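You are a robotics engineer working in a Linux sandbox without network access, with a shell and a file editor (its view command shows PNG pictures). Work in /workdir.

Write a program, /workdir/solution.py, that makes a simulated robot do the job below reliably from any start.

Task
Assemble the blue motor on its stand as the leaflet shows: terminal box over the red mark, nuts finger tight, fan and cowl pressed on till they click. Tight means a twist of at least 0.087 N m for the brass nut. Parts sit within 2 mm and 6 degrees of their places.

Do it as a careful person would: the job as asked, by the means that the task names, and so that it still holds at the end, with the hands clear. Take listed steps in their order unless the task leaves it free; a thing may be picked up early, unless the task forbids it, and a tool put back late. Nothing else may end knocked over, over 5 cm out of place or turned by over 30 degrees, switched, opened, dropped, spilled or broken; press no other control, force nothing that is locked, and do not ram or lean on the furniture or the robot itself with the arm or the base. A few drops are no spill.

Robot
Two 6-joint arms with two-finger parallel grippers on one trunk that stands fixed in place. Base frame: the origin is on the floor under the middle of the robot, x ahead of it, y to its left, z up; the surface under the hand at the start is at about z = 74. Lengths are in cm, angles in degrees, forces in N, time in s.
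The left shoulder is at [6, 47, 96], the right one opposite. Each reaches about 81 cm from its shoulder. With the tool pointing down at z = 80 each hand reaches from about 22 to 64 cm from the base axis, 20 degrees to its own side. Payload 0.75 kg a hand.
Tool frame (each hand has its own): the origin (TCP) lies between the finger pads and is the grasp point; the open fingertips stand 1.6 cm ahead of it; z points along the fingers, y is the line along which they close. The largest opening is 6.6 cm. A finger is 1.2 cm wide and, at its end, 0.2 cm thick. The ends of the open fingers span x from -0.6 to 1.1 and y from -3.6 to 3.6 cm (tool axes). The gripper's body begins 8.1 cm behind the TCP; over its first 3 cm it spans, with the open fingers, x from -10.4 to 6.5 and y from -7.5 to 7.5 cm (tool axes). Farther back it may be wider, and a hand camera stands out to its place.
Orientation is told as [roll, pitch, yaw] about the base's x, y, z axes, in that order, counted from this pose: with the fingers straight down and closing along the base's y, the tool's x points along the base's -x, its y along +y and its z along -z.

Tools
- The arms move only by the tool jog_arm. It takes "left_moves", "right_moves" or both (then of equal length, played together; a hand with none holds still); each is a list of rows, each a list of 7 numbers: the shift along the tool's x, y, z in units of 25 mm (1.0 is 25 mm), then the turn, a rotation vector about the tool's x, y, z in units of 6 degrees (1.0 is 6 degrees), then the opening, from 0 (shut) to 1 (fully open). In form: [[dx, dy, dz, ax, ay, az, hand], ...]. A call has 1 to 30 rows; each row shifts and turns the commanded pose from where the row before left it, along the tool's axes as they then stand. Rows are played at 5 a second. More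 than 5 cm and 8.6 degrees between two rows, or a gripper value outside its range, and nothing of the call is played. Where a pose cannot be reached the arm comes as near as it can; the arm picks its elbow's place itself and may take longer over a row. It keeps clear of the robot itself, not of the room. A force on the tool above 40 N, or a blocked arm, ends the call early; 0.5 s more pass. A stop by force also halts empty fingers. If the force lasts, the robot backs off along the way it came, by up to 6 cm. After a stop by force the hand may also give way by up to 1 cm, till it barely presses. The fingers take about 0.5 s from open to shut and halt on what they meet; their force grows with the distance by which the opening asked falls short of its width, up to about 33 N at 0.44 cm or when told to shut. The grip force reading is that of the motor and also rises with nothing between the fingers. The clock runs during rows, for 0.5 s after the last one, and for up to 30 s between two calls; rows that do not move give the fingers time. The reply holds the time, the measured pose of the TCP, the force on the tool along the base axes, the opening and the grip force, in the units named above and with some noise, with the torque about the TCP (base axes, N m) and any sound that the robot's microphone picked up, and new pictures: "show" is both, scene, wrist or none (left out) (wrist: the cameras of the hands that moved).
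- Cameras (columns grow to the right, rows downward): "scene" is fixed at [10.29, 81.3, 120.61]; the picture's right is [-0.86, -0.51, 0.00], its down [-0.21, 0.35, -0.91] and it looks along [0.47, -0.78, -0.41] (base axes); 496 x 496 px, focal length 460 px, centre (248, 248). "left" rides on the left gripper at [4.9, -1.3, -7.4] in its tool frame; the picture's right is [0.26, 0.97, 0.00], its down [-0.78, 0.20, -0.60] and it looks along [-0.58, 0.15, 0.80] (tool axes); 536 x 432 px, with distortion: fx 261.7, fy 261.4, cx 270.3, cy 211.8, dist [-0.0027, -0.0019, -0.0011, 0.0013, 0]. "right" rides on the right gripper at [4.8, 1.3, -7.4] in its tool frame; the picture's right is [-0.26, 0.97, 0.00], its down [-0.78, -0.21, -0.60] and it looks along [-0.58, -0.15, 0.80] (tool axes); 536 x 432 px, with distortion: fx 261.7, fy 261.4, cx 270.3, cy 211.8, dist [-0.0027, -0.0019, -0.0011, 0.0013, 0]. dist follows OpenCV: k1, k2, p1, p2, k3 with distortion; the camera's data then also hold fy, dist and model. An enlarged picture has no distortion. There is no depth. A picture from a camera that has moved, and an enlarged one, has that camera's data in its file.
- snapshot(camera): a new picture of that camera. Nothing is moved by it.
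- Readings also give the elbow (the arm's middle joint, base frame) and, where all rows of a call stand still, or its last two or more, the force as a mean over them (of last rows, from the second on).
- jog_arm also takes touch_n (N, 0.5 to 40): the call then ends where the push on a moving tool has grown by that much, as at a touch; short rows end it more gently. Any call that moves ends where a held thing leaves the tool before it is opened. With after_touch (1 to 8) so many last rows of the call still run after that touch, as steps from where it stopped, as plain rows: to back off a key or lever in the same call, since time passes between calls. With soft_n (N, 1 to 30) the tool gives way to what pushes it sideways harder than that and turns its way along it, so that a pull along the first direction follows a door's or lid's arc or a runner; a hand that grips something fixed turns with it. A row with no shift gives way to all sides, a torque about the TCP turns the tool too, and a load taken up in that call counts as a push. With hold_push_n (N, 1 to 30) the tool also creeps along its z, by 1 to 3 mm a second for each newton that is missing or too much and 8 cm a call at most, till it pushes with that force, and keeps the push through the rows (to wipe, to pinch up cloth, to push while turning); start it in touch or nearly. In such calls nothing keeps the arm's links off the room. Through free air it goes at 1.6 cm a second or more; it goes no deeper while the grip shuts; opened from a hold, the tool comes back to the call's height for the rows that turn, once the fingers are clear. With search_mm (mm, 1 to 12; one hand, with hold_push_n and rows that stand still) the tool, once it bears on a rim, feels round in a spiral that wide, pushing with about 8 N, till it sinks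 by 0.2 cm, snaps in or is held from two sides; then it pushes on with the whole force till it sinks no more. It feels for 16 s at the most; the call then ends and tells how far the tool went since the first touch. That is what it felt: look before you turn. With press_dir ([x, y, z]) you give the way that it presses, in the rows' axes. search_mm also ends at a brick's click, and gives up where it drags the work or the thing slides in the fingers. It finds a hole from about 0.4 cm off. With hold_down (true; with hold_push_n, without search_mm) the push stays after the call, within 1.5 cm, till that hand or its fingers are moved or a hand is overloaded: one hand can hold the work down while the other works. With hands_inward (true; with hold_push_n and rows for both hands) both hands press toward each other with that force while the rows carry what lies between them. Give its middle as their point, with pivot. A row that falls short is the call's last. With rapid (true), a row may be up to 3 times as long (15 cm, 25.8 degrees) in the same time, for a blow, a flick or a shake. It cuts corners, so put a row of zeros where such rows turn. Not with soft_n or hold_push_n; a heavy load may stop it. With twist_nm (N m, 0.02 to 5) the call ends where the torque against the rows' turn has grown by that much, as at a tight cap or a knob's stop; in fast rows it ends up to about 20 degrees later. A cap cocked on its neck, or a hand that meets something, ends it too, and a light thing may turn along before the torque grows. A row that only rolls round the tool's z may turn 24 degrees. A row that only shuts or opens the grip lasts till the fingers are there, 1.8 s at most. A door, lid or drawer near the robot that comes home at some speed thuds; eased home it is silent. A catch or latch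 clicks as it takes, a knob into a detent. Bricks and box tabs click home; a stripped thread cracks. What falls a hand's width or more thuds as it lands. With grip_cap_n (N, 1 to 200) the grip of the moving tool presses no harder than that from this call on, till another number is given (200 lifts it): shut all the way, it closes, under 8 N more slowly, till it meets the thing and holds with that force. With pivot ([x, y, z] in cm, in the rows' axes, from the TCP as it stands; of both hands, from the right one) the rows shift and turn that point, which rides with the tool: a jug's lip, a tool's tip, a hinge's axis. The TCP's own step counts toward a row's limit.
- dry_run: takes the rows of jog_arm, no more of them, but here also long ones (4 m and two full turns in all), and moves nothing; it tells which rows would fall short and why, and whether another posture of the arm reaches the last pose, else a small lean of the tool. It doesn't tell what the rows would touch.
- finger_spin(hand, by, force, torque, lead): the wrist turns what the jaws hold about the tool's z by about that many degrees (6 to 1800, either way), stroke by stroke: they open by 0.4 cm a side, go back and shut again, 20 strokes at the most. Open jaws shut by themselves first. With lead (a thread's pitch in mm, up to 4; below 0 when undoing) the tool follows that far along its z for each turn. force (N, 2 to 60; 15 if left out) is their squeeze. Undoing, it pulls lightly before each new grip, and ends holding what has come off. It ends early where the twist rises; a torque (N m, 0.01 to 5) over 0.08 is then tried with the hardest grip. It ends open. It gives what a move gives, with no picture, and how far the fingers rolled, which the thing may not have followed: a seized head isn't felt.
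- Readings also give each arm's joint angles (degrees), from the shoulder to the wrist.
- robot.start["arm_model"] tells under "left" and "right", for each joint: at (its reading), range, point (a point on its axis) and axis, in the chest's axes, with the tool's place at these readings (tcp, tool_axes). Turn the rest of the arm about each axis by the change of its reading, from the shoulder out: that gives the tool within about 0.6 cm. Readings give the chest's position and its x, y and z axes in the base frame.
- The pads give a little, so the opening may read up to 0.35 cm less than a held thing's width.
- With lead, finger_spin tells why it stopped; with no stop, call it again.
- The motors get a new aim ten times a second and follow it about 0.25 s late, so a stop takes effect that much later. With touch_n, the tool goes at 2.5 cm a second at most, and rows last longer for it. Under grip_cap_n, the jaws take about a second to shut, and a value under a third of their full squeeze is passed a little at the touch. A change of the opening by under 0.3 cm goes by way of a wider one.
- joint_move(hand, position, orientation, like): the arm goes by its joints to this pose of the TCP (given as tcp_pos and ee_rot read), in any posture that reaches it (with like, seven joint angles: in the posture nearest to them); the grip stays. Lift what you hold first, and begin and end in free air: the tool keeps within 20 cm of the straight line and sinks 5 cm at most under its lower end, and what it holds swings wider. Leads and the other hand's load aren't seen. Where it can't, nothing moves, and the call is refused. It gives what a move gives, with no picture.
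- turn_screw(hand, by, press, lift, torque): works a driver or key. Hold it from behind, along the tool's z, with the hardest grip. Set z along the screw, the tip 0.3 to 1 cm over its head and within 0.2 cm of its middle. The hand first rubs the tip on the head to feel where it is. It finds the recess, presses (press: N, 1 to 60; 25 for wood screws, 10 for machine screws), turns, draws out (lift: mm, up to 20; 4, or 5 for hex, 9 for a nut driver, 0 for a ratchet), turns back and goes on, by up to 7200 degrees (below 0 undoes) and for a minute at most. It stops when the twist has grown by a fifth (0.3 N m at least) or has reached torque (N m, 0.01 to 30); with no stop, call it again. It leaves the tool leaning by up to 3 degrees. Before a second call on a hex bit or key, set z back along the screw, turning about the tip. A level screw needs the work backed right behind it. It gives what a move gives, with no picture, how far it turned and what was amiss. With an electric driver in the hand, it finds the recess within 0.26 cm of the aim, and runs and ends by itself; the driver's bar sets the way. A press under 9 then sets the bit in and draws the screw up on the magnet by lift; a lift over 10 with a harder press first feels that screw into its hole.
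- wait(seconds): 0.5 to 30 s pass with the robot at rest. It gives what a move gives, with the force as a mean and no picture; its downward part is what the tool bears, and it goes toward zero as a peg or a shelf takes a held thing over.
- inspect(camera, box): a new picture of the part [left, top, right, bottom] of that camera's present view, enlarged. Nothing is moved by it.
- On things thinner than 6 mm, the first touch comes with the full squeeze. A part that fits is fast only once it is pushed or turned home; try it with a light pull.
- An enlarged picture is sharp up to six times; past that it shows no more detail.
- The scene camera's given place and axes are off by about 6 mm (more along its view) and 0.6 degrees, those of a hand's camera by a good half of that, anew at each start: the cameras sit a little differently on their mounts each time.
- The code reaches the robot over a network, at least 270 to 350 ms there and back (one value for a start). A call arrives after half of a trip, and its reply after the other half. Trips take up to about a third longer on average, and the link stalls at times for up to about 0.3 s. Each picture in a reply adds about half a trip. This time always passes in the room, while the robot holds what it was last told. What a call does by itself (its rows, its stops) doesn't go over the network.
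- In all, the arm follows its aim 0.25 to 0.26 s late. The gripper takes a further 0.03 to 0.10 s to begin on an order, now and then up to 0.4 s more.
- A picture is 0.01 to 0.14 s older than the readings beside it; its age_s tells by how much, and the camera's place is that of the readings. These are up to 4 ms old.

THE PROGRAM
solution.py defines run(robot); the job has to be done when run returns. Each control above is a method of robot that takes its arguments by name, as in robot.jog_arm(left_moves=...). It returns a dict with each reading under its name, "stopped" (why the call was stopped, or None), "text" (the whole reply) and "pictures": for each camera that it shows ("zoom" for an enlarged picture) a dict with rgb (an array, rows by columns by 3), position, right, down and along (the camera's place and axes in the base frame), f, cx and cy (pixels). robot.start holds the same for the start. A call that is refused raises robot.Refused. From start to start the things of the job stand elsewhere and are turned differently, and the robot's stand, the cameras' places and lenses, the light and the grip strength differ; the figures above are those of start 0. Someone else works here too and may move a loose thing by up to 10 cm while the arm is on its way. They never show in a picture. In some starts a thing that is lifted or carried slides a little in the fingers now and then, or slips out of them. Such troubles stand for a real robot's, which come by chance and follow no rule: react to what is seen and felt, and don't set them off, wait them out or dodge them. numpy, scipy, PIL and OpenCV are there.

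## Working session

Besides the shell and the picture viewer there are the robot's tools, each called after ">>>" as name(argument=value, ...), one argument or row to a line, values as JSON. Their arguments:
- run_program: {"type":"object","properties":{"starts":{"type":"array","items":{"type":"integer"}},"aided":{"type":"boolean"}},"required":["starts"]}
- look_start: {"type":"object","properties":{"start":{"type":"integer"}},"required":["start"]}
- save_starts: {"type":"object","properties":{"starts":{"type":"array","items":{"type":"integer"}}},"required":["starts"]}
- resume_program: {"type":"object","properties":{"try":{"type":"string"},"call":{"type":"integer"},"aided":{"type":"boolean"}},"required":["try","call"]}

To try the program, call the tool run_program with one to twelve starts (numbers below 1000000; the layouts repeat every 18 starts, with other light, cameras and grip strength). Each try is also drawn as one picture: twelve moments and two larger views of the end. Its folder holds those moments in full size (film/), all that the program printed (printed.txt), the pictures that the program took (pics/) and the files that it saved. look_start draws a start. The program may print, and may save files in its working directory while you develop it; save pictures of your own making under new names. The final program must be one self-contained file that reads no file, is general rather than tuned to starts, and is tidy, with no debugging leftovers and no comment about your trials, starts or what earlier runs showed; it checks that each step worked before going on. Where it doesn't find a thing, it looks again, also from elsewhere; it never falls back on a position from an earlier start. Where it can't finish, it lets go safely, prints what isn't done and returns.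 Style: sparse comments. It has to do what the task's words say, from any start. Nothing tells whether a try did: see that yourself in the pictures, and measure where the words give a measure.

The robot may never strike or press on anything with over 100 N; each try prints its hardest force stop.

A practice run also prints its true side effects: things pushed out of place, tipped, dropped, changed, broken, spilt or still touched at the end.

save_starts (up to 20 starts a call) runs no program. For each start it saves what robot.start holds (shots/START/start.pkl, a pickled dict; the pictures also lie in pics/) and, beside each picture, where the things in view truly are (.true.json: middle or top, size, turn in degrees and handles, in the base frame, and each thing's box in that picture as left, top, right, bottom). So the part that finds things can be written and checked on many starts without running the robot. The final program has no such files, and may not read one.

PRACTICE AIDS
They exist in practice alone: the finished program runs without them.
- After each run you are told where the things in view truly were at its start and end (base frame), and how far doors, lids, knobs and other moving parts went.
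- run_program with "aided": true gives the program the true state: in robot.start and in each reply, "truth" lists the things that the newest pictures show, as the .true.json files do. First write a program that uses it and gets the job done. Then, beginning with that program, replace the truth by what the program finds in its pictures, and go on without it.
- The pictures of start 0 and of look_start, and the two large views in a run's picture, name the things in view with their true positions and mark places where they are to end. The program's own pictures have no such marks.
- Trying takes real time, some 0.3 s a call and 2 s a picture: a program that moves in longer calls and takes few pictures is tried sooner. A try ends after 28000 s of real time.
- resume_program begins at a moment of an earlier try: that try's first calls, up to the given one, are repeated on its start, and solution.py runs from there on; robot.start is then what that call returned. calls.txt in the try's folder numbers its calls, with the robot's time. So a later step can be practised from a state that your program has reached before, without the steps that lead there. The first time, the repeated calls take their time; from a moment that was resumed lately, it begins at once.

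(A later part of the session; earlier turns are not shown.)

```bash
cd /workdir && wc -l src/*.py && cat src/a_geom.py src/b_parts.py src/c_vision.py
```

```text
   221 src/a_geom.py
   173 src/b_parts.py
   147 src/c_vision.py
   261 src/d_arm.py
   208 src/e_world.py
    85 src/f_move.py
   186 src/g_survey.py
   315 src/h_plan.py
   229 src/i_pick.py
   175 src/z_main.py
  2000 total
"""Assembles the induction motor on its stand. Lengths are in cm, angles in degrees."""
import heapq
import math
import re
from collections import namedtuple
from contextlib import suppress

import cv2
import numpy as np
from scipy.linalg import block_diag
from scipy.spatial import ConvexHull
from scipy.spatial.transform import Rotation

BENCH = 74.0
UP = np.array([0.0, 0.0, 1.0])


# ---------------------------------------------------------------- frames

def norm(v):
    return float(np.linalg.norm(v))


def unit(v):
    v = np.asarray(v, float)
    return v / (np.linalg.norm(v, axis=-1, keepdims=True) + 1e-12)


def wrap(angle, period=360.0):
    return (angle + period / 2) % period - period / 2


def heading(v):
    return math.degrees(math.atan2(v[1], v[0]))


def angle_between(a, b):
    return math.degrees(math.acos(np.clip(unit(a) @ unit(b), -1, 1)))


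def rot(vector):
    return cv2.Rodrigues(np.radians(np.asarray(vector, float)))[0]


def rotvec(R):
    v = np.array([R[2, 1] - R[1, 2], R[0, 2] - R[2, 0], R[1, 0] - R[0, 1]]) / 2
    cos = (np.trace(R[:3, :3]) - 1) / 2
    if cos < -0.99:
        return np.degrees(Rotation.from_matrix(R[:3, :3]).as_rotvec())
    return unit(v) * math.degrees(math.atan2(norm(v), cos))


def rot_y(a):
    c, s = math.cos(math.radians(a)), math.sin(math.radians(a))
    return np.array([[c, 0, s], [0, 1, 0], [-s, 0, c]])


def rot_z(a):
    c, s = math.cos(math.radians(a)), math.sin(math.radians(a))
    return np.array([[c, -s, 0], [s, c, 0], [0, 0, 1]])


def swing(a, b):
    """The least rotation that takes direction a to direction b."""
    return rot(unit(np.cross(a, b)) * angle_between(a, b))


def frame(p=(0, 0, 0), R=None):
    T = np.eye(4)
    T[:3, 3] = p
    if R is not None:
        T[:3, :3] = R
    return T


def inv(T):
    return frame(-T[:3, :3].T @ T[:3, 3], T[:3, :3].T)


def carry(T, points):
    return np.asarray(points, float) @ T[:3, :3].T + T[:3, 3]


def shifted(T, d):
    return frame(d) @ T


def nudged(T, d):
    """T shifted by d[:3] and turned by d[3:] about its own origin, along the outer axes."""
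    return frame(T[:3, 3] + d[:3], rot(d[3:]) @ T[:3, :3])


def gap_to(A, B):
    """The nudge that takes A to B."""
    return np.r_[B[:3, 3] - A[:3, 3], rotvec(B[:3, :3] @ A[:3, :3].T)]


# ---------------------------------------------------------------- shapes

def ring(radius, z, n):
    a = (np.arange(n) + 0.5) * 2 * np.pi / n
    return np.c_[radius * np.cos(a), radius * np.sin(a), np.full(n, z)]


class Shape:
    """Turned solids and convex prisms along the local z axis, with their edges."""

    def __init__(self, spacing):
        self.spacing = spacing
        self.creases = np.zeros((0, 11))
        self.flanks = np.zeros((0, 7))
        self.skins = np.zeros((0, 6))
        self.hulls = []
        self.labels = []
        self.spots = {}

    def _crease(self, points, tangents, outward, weight, label):
        n = len(points)
        self.labels.append(label)
        rows = np.c_[points, np.broadcast_to(tangents, (n, 3)), np.broadcast_to(outward, (n, 3)),
                     np.full(n, weight), np.full(n, len(self.labels) - 1)]
        self.creases = np.r_[self.creases, rows]

    def turned(self, profile, at=(0, 0), weight=1.0):
        """The profile runs up the outside and down the inside: (radius, z[, edge weight])."""
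        pts = np.array([p[:2] for p in profile], float)
        along = unit(np.diff(pts, axis=0))
        normals = np.c_[along[:, 1], -along[:, 0]]
        for i, (r, z) in enumerate(pts):
            w = weight * (profile[i][2] if len(profile[i]) > 2 else 1)
            if r > 0 and w > 0:
                a = np.linspace(0, 2 * np.pi, max(14, int(2 * np.pi * r / self.spacing)), endpoint=False)
                out = np.c_[np.cos(a), np.sin(a), 0 * a]
                nr, nz = unit(normals[max(i - 1, 0)] + normals[min(i, len(normals) - 1)])
                self._crease(out * r + [*at, z], np.cross(UP, out), out * nr + UP * nz, w, ('ring', r, z))
        for (r0, z0), (r1, z1) in zip(pts, pts[1:]):
            self.skins = np.r_[self.skins, [[*at, r0, z0, r1, z1]]]
            n = int((z1 - z0) / self.spacing)
            if n > 0 and weight > 0:
                self.labels.append(('flank', r0, z0))
                rows = [[*at, r0 + (r1 - r0) * t, z0 + (z1 - z0) * t, (r1 - r0) / (z1 - z0), weight,
                         len(self.labels) - 1] for t in (np.arange(n) + 0.5) / n]
                self.flanks = np.r_[self.flanks, rows]
        return self

    def line(self, a, b, outward=UP, weight=1.0):
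        a, b = np.array(a, float), np.array(b, float)
        n = max(2, int(norm(b - a) / self.spacing))
        t = (np.arange(n)[:, None] + 0.8) / (n + 0.6)
        side = unit(np.array(outward) * [1, 1, 0])
        self._crease(a + (b - a) * t, unit(b - a), unit(outward), weight,
                     ('line', round(a @ side, 3), (a[2] + b[2]) / 2))
        return self

    def prism(self, corners, z0, z1, weights=(1, 1, 1)):
        """Corners run anticlockwise; the weights are those of the bottom, upright and top edges."""
        c = np.c_[np.array(corners, float), np.zeros(len(corners))]
        after = np.roll(c, -1, axis=0)
        out = unit(np.cross(after - c, UP))
        self.hulls.append(np.r_[np.c_[out, (out * c).sum(1)], [[0, 0, 1, z1], [0, 0, -1, -z0]]])
        for i, (a, b) in enumerate(zip(c, after)):
            edges = ((a + UP * z0, b + UP * z0, out[i] - 0.01 * UP), (a + UP * z0, a + UP * z1, out[i] + out[i - 1]),
                     (a + UP * z1, b + UP * z1, out[i] + UP))
            for edge, w in zip(edges, weights):
                if w > 0:
                    self.line(*edge, w)
        return self

    def box(self, x0, x1, y0, y1, z0, z1, weights=(1, 1, 1)):
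        return self.prism([(x0, y0), (x1, y0), (x1, y1), (x0, y1)], z0, z1, weights)

    def hull(self, points):
        self.hulls.append(ConvexHull(points).equations * [1, 1, 1, -1])
        return self

    def paint(self, colour, radius, z, at=(0, 0)):
        """A ring of points at which the surface has this colour."""
        self.spots[colour] = np.r_[self.spots.get(colour, np.zeros((0, 3))), ring(radius, z, 8) + [*at, 0]]
        return self

    def outline(self, eye):
        """Edge samples that the eye sees, as rows: point, tangent, outward direction, weight, edge number."""
        rows = [self.creases]
        f = self.flanks
        towards = eye[:2] - f[:, :2]
        cos = (f[:, 2] + f[:, 4] * (eye[2] - f[:, 3])) / (np.linalg.norm(towards, axis=1) + 1e-9)
        keep = np.abs(cos) < 0.9
        f, towards, cos = f[keep], towards[keep], cos[keep]
        for side in (-1, 1):
            a = np.arctan2(towards[:, 1], towards[:, 0]) + side * np.arccos(cos)
            out = np.c_[np.cos(a), np.sin(a), 0 * a]
            rows.append(np.c_[f[:, [0, 1, 3]] + out * f[:, 2:3], unit(out * f[:, 4:5] + UP), out, f[:, 5:7]])
        rows = np.concatenate(rows)
        return rows[~self.hides(rows[:, :3] + 0.02 * rows[:, 6:9] + 0.003 * UP, eye)]

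    def hides(self, points, eye):
        """Which points have this shape between them and the eye."""
        d = eye - points
        d[np.abs(d) < 1e-7] = 1e-7
        x, y, r0, z0, r1, z1 = self.skins.T
        px, py, pz = points[:, 0:1] - x, points[:, 1:2] - y, points[:, 2:3] - z0
        dx, dy, dz = d[:, 0:1], d[:, 1:2], d[:, 2:3]
        flat = np.abs(z1 - z0) < 1e-6
        t = -pz / dz
        r = np.hypot(px + t * dx, py + t * dy)
        hit = flat & (t > 0) & (t < 1) & ((r - r0) * (r - r1) < 0)
        slope = (r1 - r0) / np.where(flat, 1, z1 - z0)
        radius, rate = r0 + slope * pz, slope * dz
        a = dx * dx + dy * dy - rate * rate + 1e-12
        b = px * dx + py * dy - radius * rate
        square = b * b - a * (px * px + py * py - radius * radius)
        root = np.sqrt(np.maximum(square, 0))
        for t in ((-b - root) / a, (-b + root) / a):
            z = pz + t * dz
            hit |= (square > 0) & (t > 0) & (t < 1) & (z * (z - z1 + z0) < 0)
        hidden = hit.any(1)
        for planes in self.hulls:
            rate = d @ planes[:, :3].T + 1e-12
            t = (planes[:, 3] - points @ planes[:, :3].T) / rate
            hidden |= np.where(rate < 0, t, 0).max(1, initial=0) < np.where(rate > 0, t, 1).min(1, initial=1)
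        return hidden


# ---------------------------------------------------------------- the parts

DECK = BENCH + 4.1
TRAY_TOP = BENCH + 1.0
RIM = 0.87
RODS = [(3.677 * x, 3.677 * y) for x, y in ((1, 1), (-1, -1), (1, -1), (-1, 1))]
CUP = (0, 5.85)


def stand_shape():
    """Origin in the middle of the base plate's top; x points to the red mark."""
    s = Shape(0.3).box(-7, 7, -7, 7, -4.1, -0.7, (0.2, 0.3, 0.5))
    s.box(-5.52, 5.52, -5.52, 5.52, -0.7, -0.22, (0, 0, 0.3))
    s.box(-4.7, 4.7, -4.7, 4.7, -0.3, -0.02, (0, 0, 1)).box(3.9, 4.72, -1.4, 1.4, 0, 0.02, (0, 0, 1))
    s.turned([(3.6, 0), (3.6, 0.22), (3.52, 0.3, 0), (3.35, 0.3), (3.35, 0)], weight=0.5)
    s.turned([(1.71, 0), (1.71, 0.86), (1.42, 0.87, 0), (1.35, 0.81), (1.33, 0, 0), (0.6, 0), (0, 0)])
    for x, y in RODS:
        s.turned([(0.273, 0), (0.273, 7.93, 0), (0.16, 8.05), (0, 8.05)], (x, y))
        s.turned([(0.36, -0.7, 0), (0.36, -0.63), (0, -0.63)], (6.2 * np.sign(x), 6.2 * np.sign(y)))
    return s.paint('red', 0.1, 0.06, (4.3, 0.7)).paint('red', 0.1, 0.06, (4.3, -0.7)).paint('grey', 2.6, 0.05)


def stator_shape():
    """x points to the terminal box, y to the capacitor's cup."""
    s = Shape(0.25).turned([(4.0, 0, 0.3), (4.0, 6.6), (3.64, 6.57), (3.64, 4.6, 0), (3.46, 4.6, 0), (3.46, 5.53, 0.3),
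                            (3.16, 5.84, 0.5), (2.52, 5.84, 0.5), (2.22, 5.53, 0.5), (2.2, 4.7, 0), (2.1, 4.7, 0),
                            (2.1, 1.0, 0)])
    for at in RODS:
        for z in (0, 5.7):
            s.turned([(0.74, z, 0.5), (0.74, z + 0.89), (0.43, z + 0.9, 0.5), (0.365, z + 0.83), (0.36, z, 0)], at, 1.5)
    s.turned([(1.5, 1.2, 0), (1.5, 3.48), (1.31, 3.46), (1.31, 1.4, 0), (0, 1.4)], CUP)
    s.box(3.8, 6.1, -1.96, 1.96, 1.7, 5.35, (0, 0.2, 0.2))
    return s.paint('blue', 3.82, 6.65).paint('blue', 4.05, 6.1).paint('brown', 2.8, 5.9)


def shield_shape():
    s = Shape(0.25).turned([(3.6, 0, 0), (3.6, 0.22, 0), (4.2, 0.22, 0.5), (4.2, 0.78), (3.88, 0.8, 0.3),
                            (3.88, 1.08, 0.3), (3.61, 1.15, 0.3), (3.61, 0.8, 0.3), (1.8, 0.8), (1.79, 2.06),
                            (0.58, 2.04, 2), (0.57, 1.0, 0)])
    for at in RODS:
        s.turned([(0.72, 0.22, 0.5), (0.72, 0.78), (0.44, 0.8, 0.5), (0.36, 0.71), (0.36, 0.22, 0)], at, 1.5)
    return s.paint('grey', 2.9, 0.85).paint('grey', 1.3, 2.1)


def cowl_shape():
    slots = [(r, 3.1, 0.4) for r in (3.43, 3.1, 2.79, 2.46, 2.14, 1.82)]
    s = Shape(0.25).turned([(4.2, 0.05), (4.2, 3.1), *slots, (1.49, 3.1), (1.49, 4.1), (0, 4.1)])
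    return s.paint('blue', 3.8, 3.15).paint('blue', 0.9, 4.15)


def fan_shape():
    s = Shape(0.15).turned([(3.4, 0, 0.5), (3.4, 0.15), (0.9, 0.15, 0), (0.9, 2.07, 1.5), (0.48, 2.1), (0.41, 2.02),
                            (0.41, 0, 0)])
    return s.paint('grey', 2.6, 0.2).paint('grey', 0.7, 2.15)


def rotor_shape():
    s = Shape(0.15).turned([(0, 0), (0.5, 0), (0.5, 4.65), (1.65, 4.65), (2.0, 5.1), (2.0, 7.96), (1.7, 8.37, 0.5),
                            (0.7, 8.38), (0.7, 9.68), (0.5, 9.7, 0.5), (0.5, 11.68), (0.4, 11.72, 0.5), (0.4, 13.46),
                            (0, 13.5)])
    return s.paint('dim', 2.05, 7.2).paint('dim', 2.05, 6.0).paint('pale', 1.3, 8.45)


def capacitor_shape():
    s = Shape(0.15).turned([(0, 0), (1.25, 0), (1.25, 3.58), (1.25, 4.39), (1.25, 5.05), (1.05, 5.21), (0, 5.21)])
    return s.paint('dark', 0.6, 5.26).paint('dark', 1.3, 4.0).paint('pale', 1.3, 2.2)


def bearing_shape():
    s = Shape(0.1).turned([(0.5, 0, 0.5), (1.3, 0, 0.5), (1.3, 0.79), (1.08, 0.81, 1.5), (0.71, 0.81), (0.51, 0.78),
                           (0.5, 0, 0)])
    return s.paint('red', 0.9, 0.85)


def spacer_shape():
    s = Shape(0.1).turned([(0.72, 0, 0), (1.25, 0), (1.25, 0.4), (0.8, 0.4), (0.72, 0, 0)])
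    return s.paint('brass', 1.02, 0.44)


def washer_shape():
    s = Shape(0.08).turned([(0.68, 0.025, 0.3), (0.68, 0.175, 0.5), (0.655, 0.2), (0.345, 0.2), (0.32, 0.175, 0),
                            (0.32, 0.025, 0.4)])
    return s.paint('grey', 0.53, 0.24)


def nut_shape():
    """The flats face x."""
    corners = [rot_z(30 + 60 * i)[:2, 0] * 0.693 for i in range(6)]
    s = Shape(0.07).prism(corners, 0, 1.1, (0.7, 0.7, 1)).turned([(0.4, 1.1, 0), (0.315, 1.1, 1.5), (0, 1.1)])
    return s.paint('brass', 0.47, 1.14)


def block_shape():
    s = Shape(0.3).box(-3.45, 3.45, -3.45, 3.45, 0.2, 5.35, (0.5, 0.3, 0.5)).box(-4.4, 4.4, -4.4, 4.4, 0, 0.2, (0, 0, 1))
    s.turned([(1, 5.35, 0), (0.58, 5.35, 3), (0, 5.35)])
    return s.paint('dark', 0.2, 5.4).paint('brown', 2.0, 5.4)


def fingertip_shape(side):
    """One finger's end in the tool's frame, with the jaws shut."""
    tip = np.array([(-0.17, -0.02, 1.58), (0.83, -0.02, 1.58), (0.83, 0.15, 1.58), (-0.17, 0.15, 1.58)]) * [1, side, 1]
    top = np.array([(-0.97, 0.2, -0.6), (1.25, 0.2, -0.6), (1.25, 1.15, -0.6), (-0.97, 1.15, -0.6)]) * [1, side, 1]
    s = Shape(0.1).hull(np.r_[tip, top])
    for i in range(4):
        s.line(tip[i], top[i], np.sign(tip[i] - tip.mean(0)))
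        s.line(tip[i], tip[i - 1], unit(tip[i] + tip[i - 1] - 2 * tip.mean(0)) + UP)
    return s


FINGERTIPS = {side: fingertip_shape(side) for side in (-1, 1)}
# Sections of a finger: z, x from, x to, y from, y to.
FINGER = np.array([(1.58, -0.17, 0.83, 0, 0.17), (-0.6, -0.97, 1.25, 0.2, 1.15), (-3.2, -1.9, 1.85, 0.4, 2.0),
                   (-4.0, -2.2, 2.6, 0.45, 2.15), (-5.6, -2.4, 2.6, 0.45, 2.15), (-7.3, -1.9, 1.9, 0.45, 2.3)])
FINGER_POINTS = np.array([(x0 + (x1 - x0) * t, y, z) for a, b in zip(FINGER, FINGER[1:])
                          for z, x0, x1, y0, y1 in np.linspace(a, b, int((a[0] - b[0]) / 0.5), endpoint=False)
                          for t in np.linspace(0, 1, int(2.5 + (x1 - x0) / 0.8)) for y in (y0, y1)])
# Boxes round the gripper's body and cameras: least and greatest x, y, z.
BODY = np.array([[(-3.7, -7.6, -12), (3.7, 7.6, -7.3)], [(3.5, -2.3, -11), (6.6, 2.3, -6.2)],
                 [(-11.9, -2.5, -16), (-3, 2.5, -8.6)], [(-4, -4, -24), (4, 4, -12)]])
BODY_CORNERS = np.array([(box[i, 0], box[j, 1], box[k, 2]) for box in BODY for i, j, k in np.ndindex(2, 2, 2)])


class Kind:
    """A sort of part. Its bulk is a list of upright cylinders: x, y, radius, z from, z to.

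    It may stand at any of its levels, the usual one first, or lie with its axis `lying` above one.
    """

    def __init__(self, name, shape, bulk, period=0, levels=(BENCH,), lying=None, weight=0.0, least_match=0.57):
        self.name, self.shape, self.period, self.levels, self.lying = name, shape, period, levels, lying
        self.bulk, self.weight, self.least_match = np.array(bulk, float), weight, least_match
        self.radius = float(max(np.hypot(x, y) + r for x, y, r, _, _ in bulk))
        self.height = float(self.bulk[:, 4].max())
        self.span = math.hypot(self.radius, self.height / 2)
        self.relay = 2.5 if self.span > 2 and name != 'rotor' else 12
        self.cloud = np.concatenate([ring(r, z, int(5 + 4 * r)) + [x, y, 0] for x, y, r, z0, z1 in bulk
                                     for z in np.linspace(z0, z1, int(2 + (z1 - z0) / 2))])


SMALL_LEVELS = (TRAY_TOP, BENCH)
STAND = Kind('stand', stand_shape(), [(0, 0, 1.72, 0, 0.87), (0, 0, 7.3, -4, 0), *[(x, y, 0.28, 0, 8.05) for x, y in RODS],
                                      *[(1.25 * x, 1.25 * y, 3.2, -4, -0.5) for x, y in RODS]], 360, (DECK,))
STATOR = Kind('stator', stator_shape(), [(0, 0, 4.15, 0, 6.6), (*CUP, 1.5, 1.2, 3.5), (5.1, 1, 1.15, 1.7, 5.35),
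                                         (5.1, -1, 1.15, 1.7, 5.35), *[(x, y, 0.75, 0, 6.6) for x, y in RODS]], 360,
              weight=0.8)
SHIELD = Kind('end shield', shield_shape(), [(0, 0, 4.2, 0, 0.8), (0, 0, 1.8, 0, 2.1),
                                             *[(x, y, 0.72, 0.2, 0.8) for x, y in RODS]], 90, (BENCH + 0.13,))
COWL = Kind('cowl', cowl_shape(), [(0, 0, 4.2, 0, 3.1), (0, 0, 1.5, 3.1, 4.1)], least_match=0.68)
FAN = Kind('fan', fan_shape(), [(0, 0, 3.4, 0, 1.15), (0, 0, 0.9, 0, 2.1)], least_match=0.68)
ROTOR = Kind('rotor', rotor_shape(), [(0, 0, 0.5, 0, 13.5), (0, 0, 2.0, 4.7, 8.35)], 0, (BENCH, BENCH + 0.7), 2.0, 0.35)
CAPACITOR = Kind('capacitor', capacitor_shape(), [(0, 0, 1.25, 0, 5.2)], lying=1.25, least_match=0.76)
BEARING = Kind('bearing', bearing_shape(), [(0, 0, 1.3, 0, 0.8)], 0, SMALL_LEVELS, least_match=0.66)
SPACER = Kind('spacer ring', spacer_shape(), [(0, 0, 1.25, 0, 0.4)], 0, (TRAY_TOP + 0.7, *SMALL_LEVELS), least_match=0.62)
WASHER = Kind('washer', washer_shape(), [(0, 0, 0.7, 0, 0.2)], 0, (TRAY_TOP + 0.9, *SMALL_LEVELS), least_match=0.74)
NUT = Kind('nut', nut_shape(), [(0, 0, 0.69, 0, 1.1)], 60, SMALL_LEVELS, lying=0.6, least_match=0.74)
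BLOCK = Kind('wooden block', block_shape(), [(0, 0, 5.8, 0, 0.2), *[(x / 2, y / 2, 2.3, 0, 5.35) for x, y in RODS]], 90)
NEEDED = {STATOR: 1, COWL: 1, SHIELD: 1, FAN: 1, ROTOR: 1, CAPACITOR: 1, BLOCK: 1, BEARING: 2, SPACER: 1, NUT: 4, WASHER: 4}


def spread(xy, z, tilt, turn):
    return np.diag(np.square([xy, xy, z, tilt, tilt, turn]))


class Thing:
    """A part and its pose, told relative to what carries it: 'bench', 'stand', 'left' or 'right'."""

    def __init__(self, kind, anchor, local, doubt=None, shape=None):
        self.kind, self.anchor, self.local, self.doubt = kind, anchor, local, doubt
        self.shape = shape or kind.shape
        self.match = self.seen = self.tint = 0.0
        self.sight = UP


# ---------------------------------------------------------------- pictures

class View:
    """One picture, with the best known pose of its camera."""

    def __init__(self, picture):
        self.f, self.centre = picture['f'], np.array([picture['cx'], picture['cy']])
        self.rgb = np.ascontiguousarray(picture['rgb'])
        if 'dist' in picture:
            ideal = np.array([[self.f, 0, self.centre[0]], [0, self.f, self.centre[1]], [0, 0, 1]])
            lens = ideal.copy()
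            lens[1, 1] = picture['fy']
            maps = cv2.initUndistortRectifyMap(lens, np.array(picture['dist'], float), None, ideal,
                                               self.rgb.shape[1::-1], cv2.CV_32FC1)
            self.rgb = cv2.remap(self.rgb, *maps, cv2.INTER_CUBIC, borderMode=cv2.BORDER_REPLICATE)
        u, _, vt = np.linalg.svd(np.array([picture['right'], picture['down'], picture['along']], float).T)
        self.read = frame(picture['position'], u @ vt)
        self.pose = self.read
        self.size = np.array(self.rgb.shape[1::-1])
        self.free = np.ones(self.rgb.shape[:2], np.uint8)
        self.cache = {}
        tone = cv2.GaussianBlur(np.log(self.rgb.astype(np.float32) + 30), (0, 0), 0.9)
        self.gx = cv2.Sobel(tone, cv2.CV_32F, 1, 0, scale=0.125)
        self.gy = cv2.Sobel(tone, cv2.CV_32F, 0, 1, scale=0.125)
        self.grain = max(0.005, float(np.median(np.sqrt((self.gx[::3, ::3] ** 2 + self.gy[::3, ::3] ** 2).sum(2)))))

    def lens(self):
        return self.f, self.centre, self.size, self.read

    def pixels(self, local):
        return self.centre + self.f * local[..., :2] / np.maximum(local[..., 2:], 0.3)

    def project(self, points):
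        return self.pixels(carry(inv(self.pose), points))

    def shows(self, uv, margin=3):
        inside = ((uv > margin) & (uv < self.size - 1 - margin)).all(-1)
        at = np.clip(np.rint(uv).astype(int), 0, self.size - 1)
        return inside & (self.free[at[..., 1], at[..., 0]] > 0)

    def normals(self, local, tangents):
        t = tangents[:, :2] - local[:, :2] / local[:, 2:] * tangents[:, 2:]
        return unit(np.c_[-t[:, 1], t[:, 0]])

    def edges_across(self, uv, normals, reach):
        """Places and strengths of the edges met along each normal."""
        steps = np.arange(-reach - 1, reach + 2)
        at = (uv[:, None] + normals[:, None] * steps[:, None]).astype(np.float32)
        gx, gy = (cv2.remap(g, at, None, cv2.INTER_LINEAR) for g in (self.gx, self.gy))
        nx, ny = normals[:, 0, None, None], normals[:, 1, None, None]
        across = np.sqrt(((gx * nx + gy * ny) ** 2).sum(2))
        along = np.sqrt(((gy * nx - gx * ny) ** 2).sum(2))[:, 1:-1]
        before, here, after = across[:, :-2], across[:, 1:-1], across[:, 2:]
        peak = (here >= before) & (here > after) & (here > 2 * along) & (here > 1.8 * self.grain)
        peak &= cv2.remap(self.free, at, None, cv2.INTER_NEAREST)[:, 1:-1] > 0
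        offset = steps[1:-1] + peak * 0.5 * (before - after) / (before - 2 * here + after - 1e-9)
        return offset, peak * here ** 2 / (here ** 2 + (5 * self.grain) ** 2)

    def field(self, blur):
        """Edge directions as doubled angles, so that they can be blurred and summed."""
        blur = round(1.4 ** round(math.log(max(blur, 0.7), 1.4)), 1)
        if blur not in self.cache:
            xx, yy, xy = (self.gx ** 2).sum(2), (self.gy ** 2).sum(2), (self.gx * self.gy).sum(2)
            scale = self.free / (xx + yy + (4 * self.grain) ** 2)
            self.cache[blur] = cv2.GaussianBlur(np.dstack([(xx - yy) * scale, 2 * xy * scale]), (0, 0), blur)
        return self.cache[blur]

    def colour(self, name):
        if name not in self.cache:
            r, g, b = cv2.split(np.log(cv2.GaussianBlur(self.rgb, (0, 0), 0.7).astype(np.float32) + 6))
            light = g - np.median(g[self.free > 0])
            tests = {'grey': lambda: np.minimum(np.minimum(0.4 - r + b, 0.25 + r - b), light + 0.9),
                     'pale': lambda: np.minimum(np.minimum(0.52 - r + b, 0.25 + r - b), light + 0.7),
                     'blue': lambda: b - r - 0.25,
                     'red': lambda: np.minimum(r - g - 0.35, r - 2 * g + b - 0.15),
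                     'brass': lambda: np.minimum(g - b - 0.55, 3 * g - 2 * r - b - 0.1),
                     'brown': lambda: r - b - 0.3,
                     'dim': lambda: -0.1 - light,
                     'dark': lambda: -0.3 - light}
            self.cache[name] = np.clip(0.5 + tests[name]() / 0.16, 0, 1).astype(np.float32)
        return self.cache[name]

    def edges_of(self, shape, M, blockers=()):
        """The outline that the picture should show of a shape at M in the camera's frame."""
        rows = shape.outline(inv(M)[:3, 3])
        local = carry(M, rows[:, :3])
        keep = self.shows(self.pixels(local))
        lifted = carry(M, rows[:, :3] + 0.03 * rows[:, 6:9] + 0.03 * UP)
        for other, N in blockers:
            keep[keep] = ~other.hides(carry(inv(N), lifted[keep]), inv(N)[:3, 3])
        return rows[keep], rows[keep, 9].sum() / (rows[:, 9].sum() + 1e-9)

    def tint(self, shape, M, shifts=np.zeros((1, 3))):
        """How well the colours agree, for each shift of the shape."""
        worst, counted = np.ones(len(shifts)), np.zeros(len(shifts))
        eye = inv(M)[:3, 3]
        for name, spots in shape.spots.items():
            spots = spots[~(shape.hides(spots, eye) | shape.hides(spots, eye - 0.45 * norm(eye) * UP))]
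            if len(spots):
                uv = self.pixels(carry(M, spots) + shifts[:, None]).astype(np.float32)
                shown = self.shows(uv)
                hits = cv2.remap(self.colour(name), uv, None, cv2.INTER_LINEAR) * shown
                worst = np.minimum(worst, (hits.sum(1) + 0.3) / (shown.sum(1) + 0.5))
                counted += shown.sum(1)
        return worst * (counted >= 4)

    def likeness(self, rows, M, shifts, blur):
        """How well the edges agree, for each shift of the outline."""
        rows = rows[::len(rows) // 160 + 1]
        local = carry(M, rows[:, :3])
        nx, ny = self.normals(local, rows[:, 3:6] @ M[:3, :3].T).T
        pattern = np.c_[nx * nx - ny * ny, 2 * nx * ny] * rows[:, 9:10] / rows[:, 9].sum()
        uv = self.pixels(local.astype(np.float32) + shifts[:, None].astype(np.float32)).astype(np.float32)
        return cv2.remap(self.field(blur), uv, None, cv2.INTER_LINEAR).reshape(len(shifts), -1) @ pattern.ravel()

    def candidates(self, shape, rests, centre, radius, step, count):
        """The likeliest poses of a shape that lies in one of the given ways near centre."""
        into = inv(self.pose)
        tile = min(2 * radius, 8.0)
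        line = np.arange(-tile / 2 + step / 2, tile / 2, step)
        grid = np.array([(x, y, 0) for x in line for y in line])
        shifts = grid @ into[:3, :3].T
        n = math.ceil(2 * radius / tile)
        found = []
        for i, j in np.ndindex(n, n):
            middle = np.r_[centre[:2] + (np.array([i, j]) - (n - 1) / 2) * tile, 0]
            for rest in rests:
                M = into @ shifted(rest, middle)
                if M[2, 3] < 5 or (np.abs(self.pixels(M[:3, 3]) - self.size / 2) >
                                   self.size / 2 + (tile + 4) * self.f / M[2, 3]).any():
                    continue
                tint = self.tint(shape, M, shifts)
                keep = np.flatnonzero(tint > 0.45)
                if len(keep):
                    blur = max(0.7, 0.5 * step * self.f / M[2, 3])
                    score = self.likeness(shape.outline(inv(M)[:3, 3]), M, shifts[keep], blur) * tint[keep]
                    score *= math.hypot(1, blur / 2)
                    found += [(score[k], shifted(rest, middle + grid[keep[k]])) for k in np.argsort(-score)[:25]]
        best = []
        for _, T in sorted(found, key=lambda f: -f[0]):
            if all(norm(T[:3, 3] - B[:3, 3]) > 3 * step or np.trace(T[:3, :3].T @ B[:3, :3]) < 2 for B in best):
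                best.append(T)
                if len(best) == count:
                    break
        return best
```

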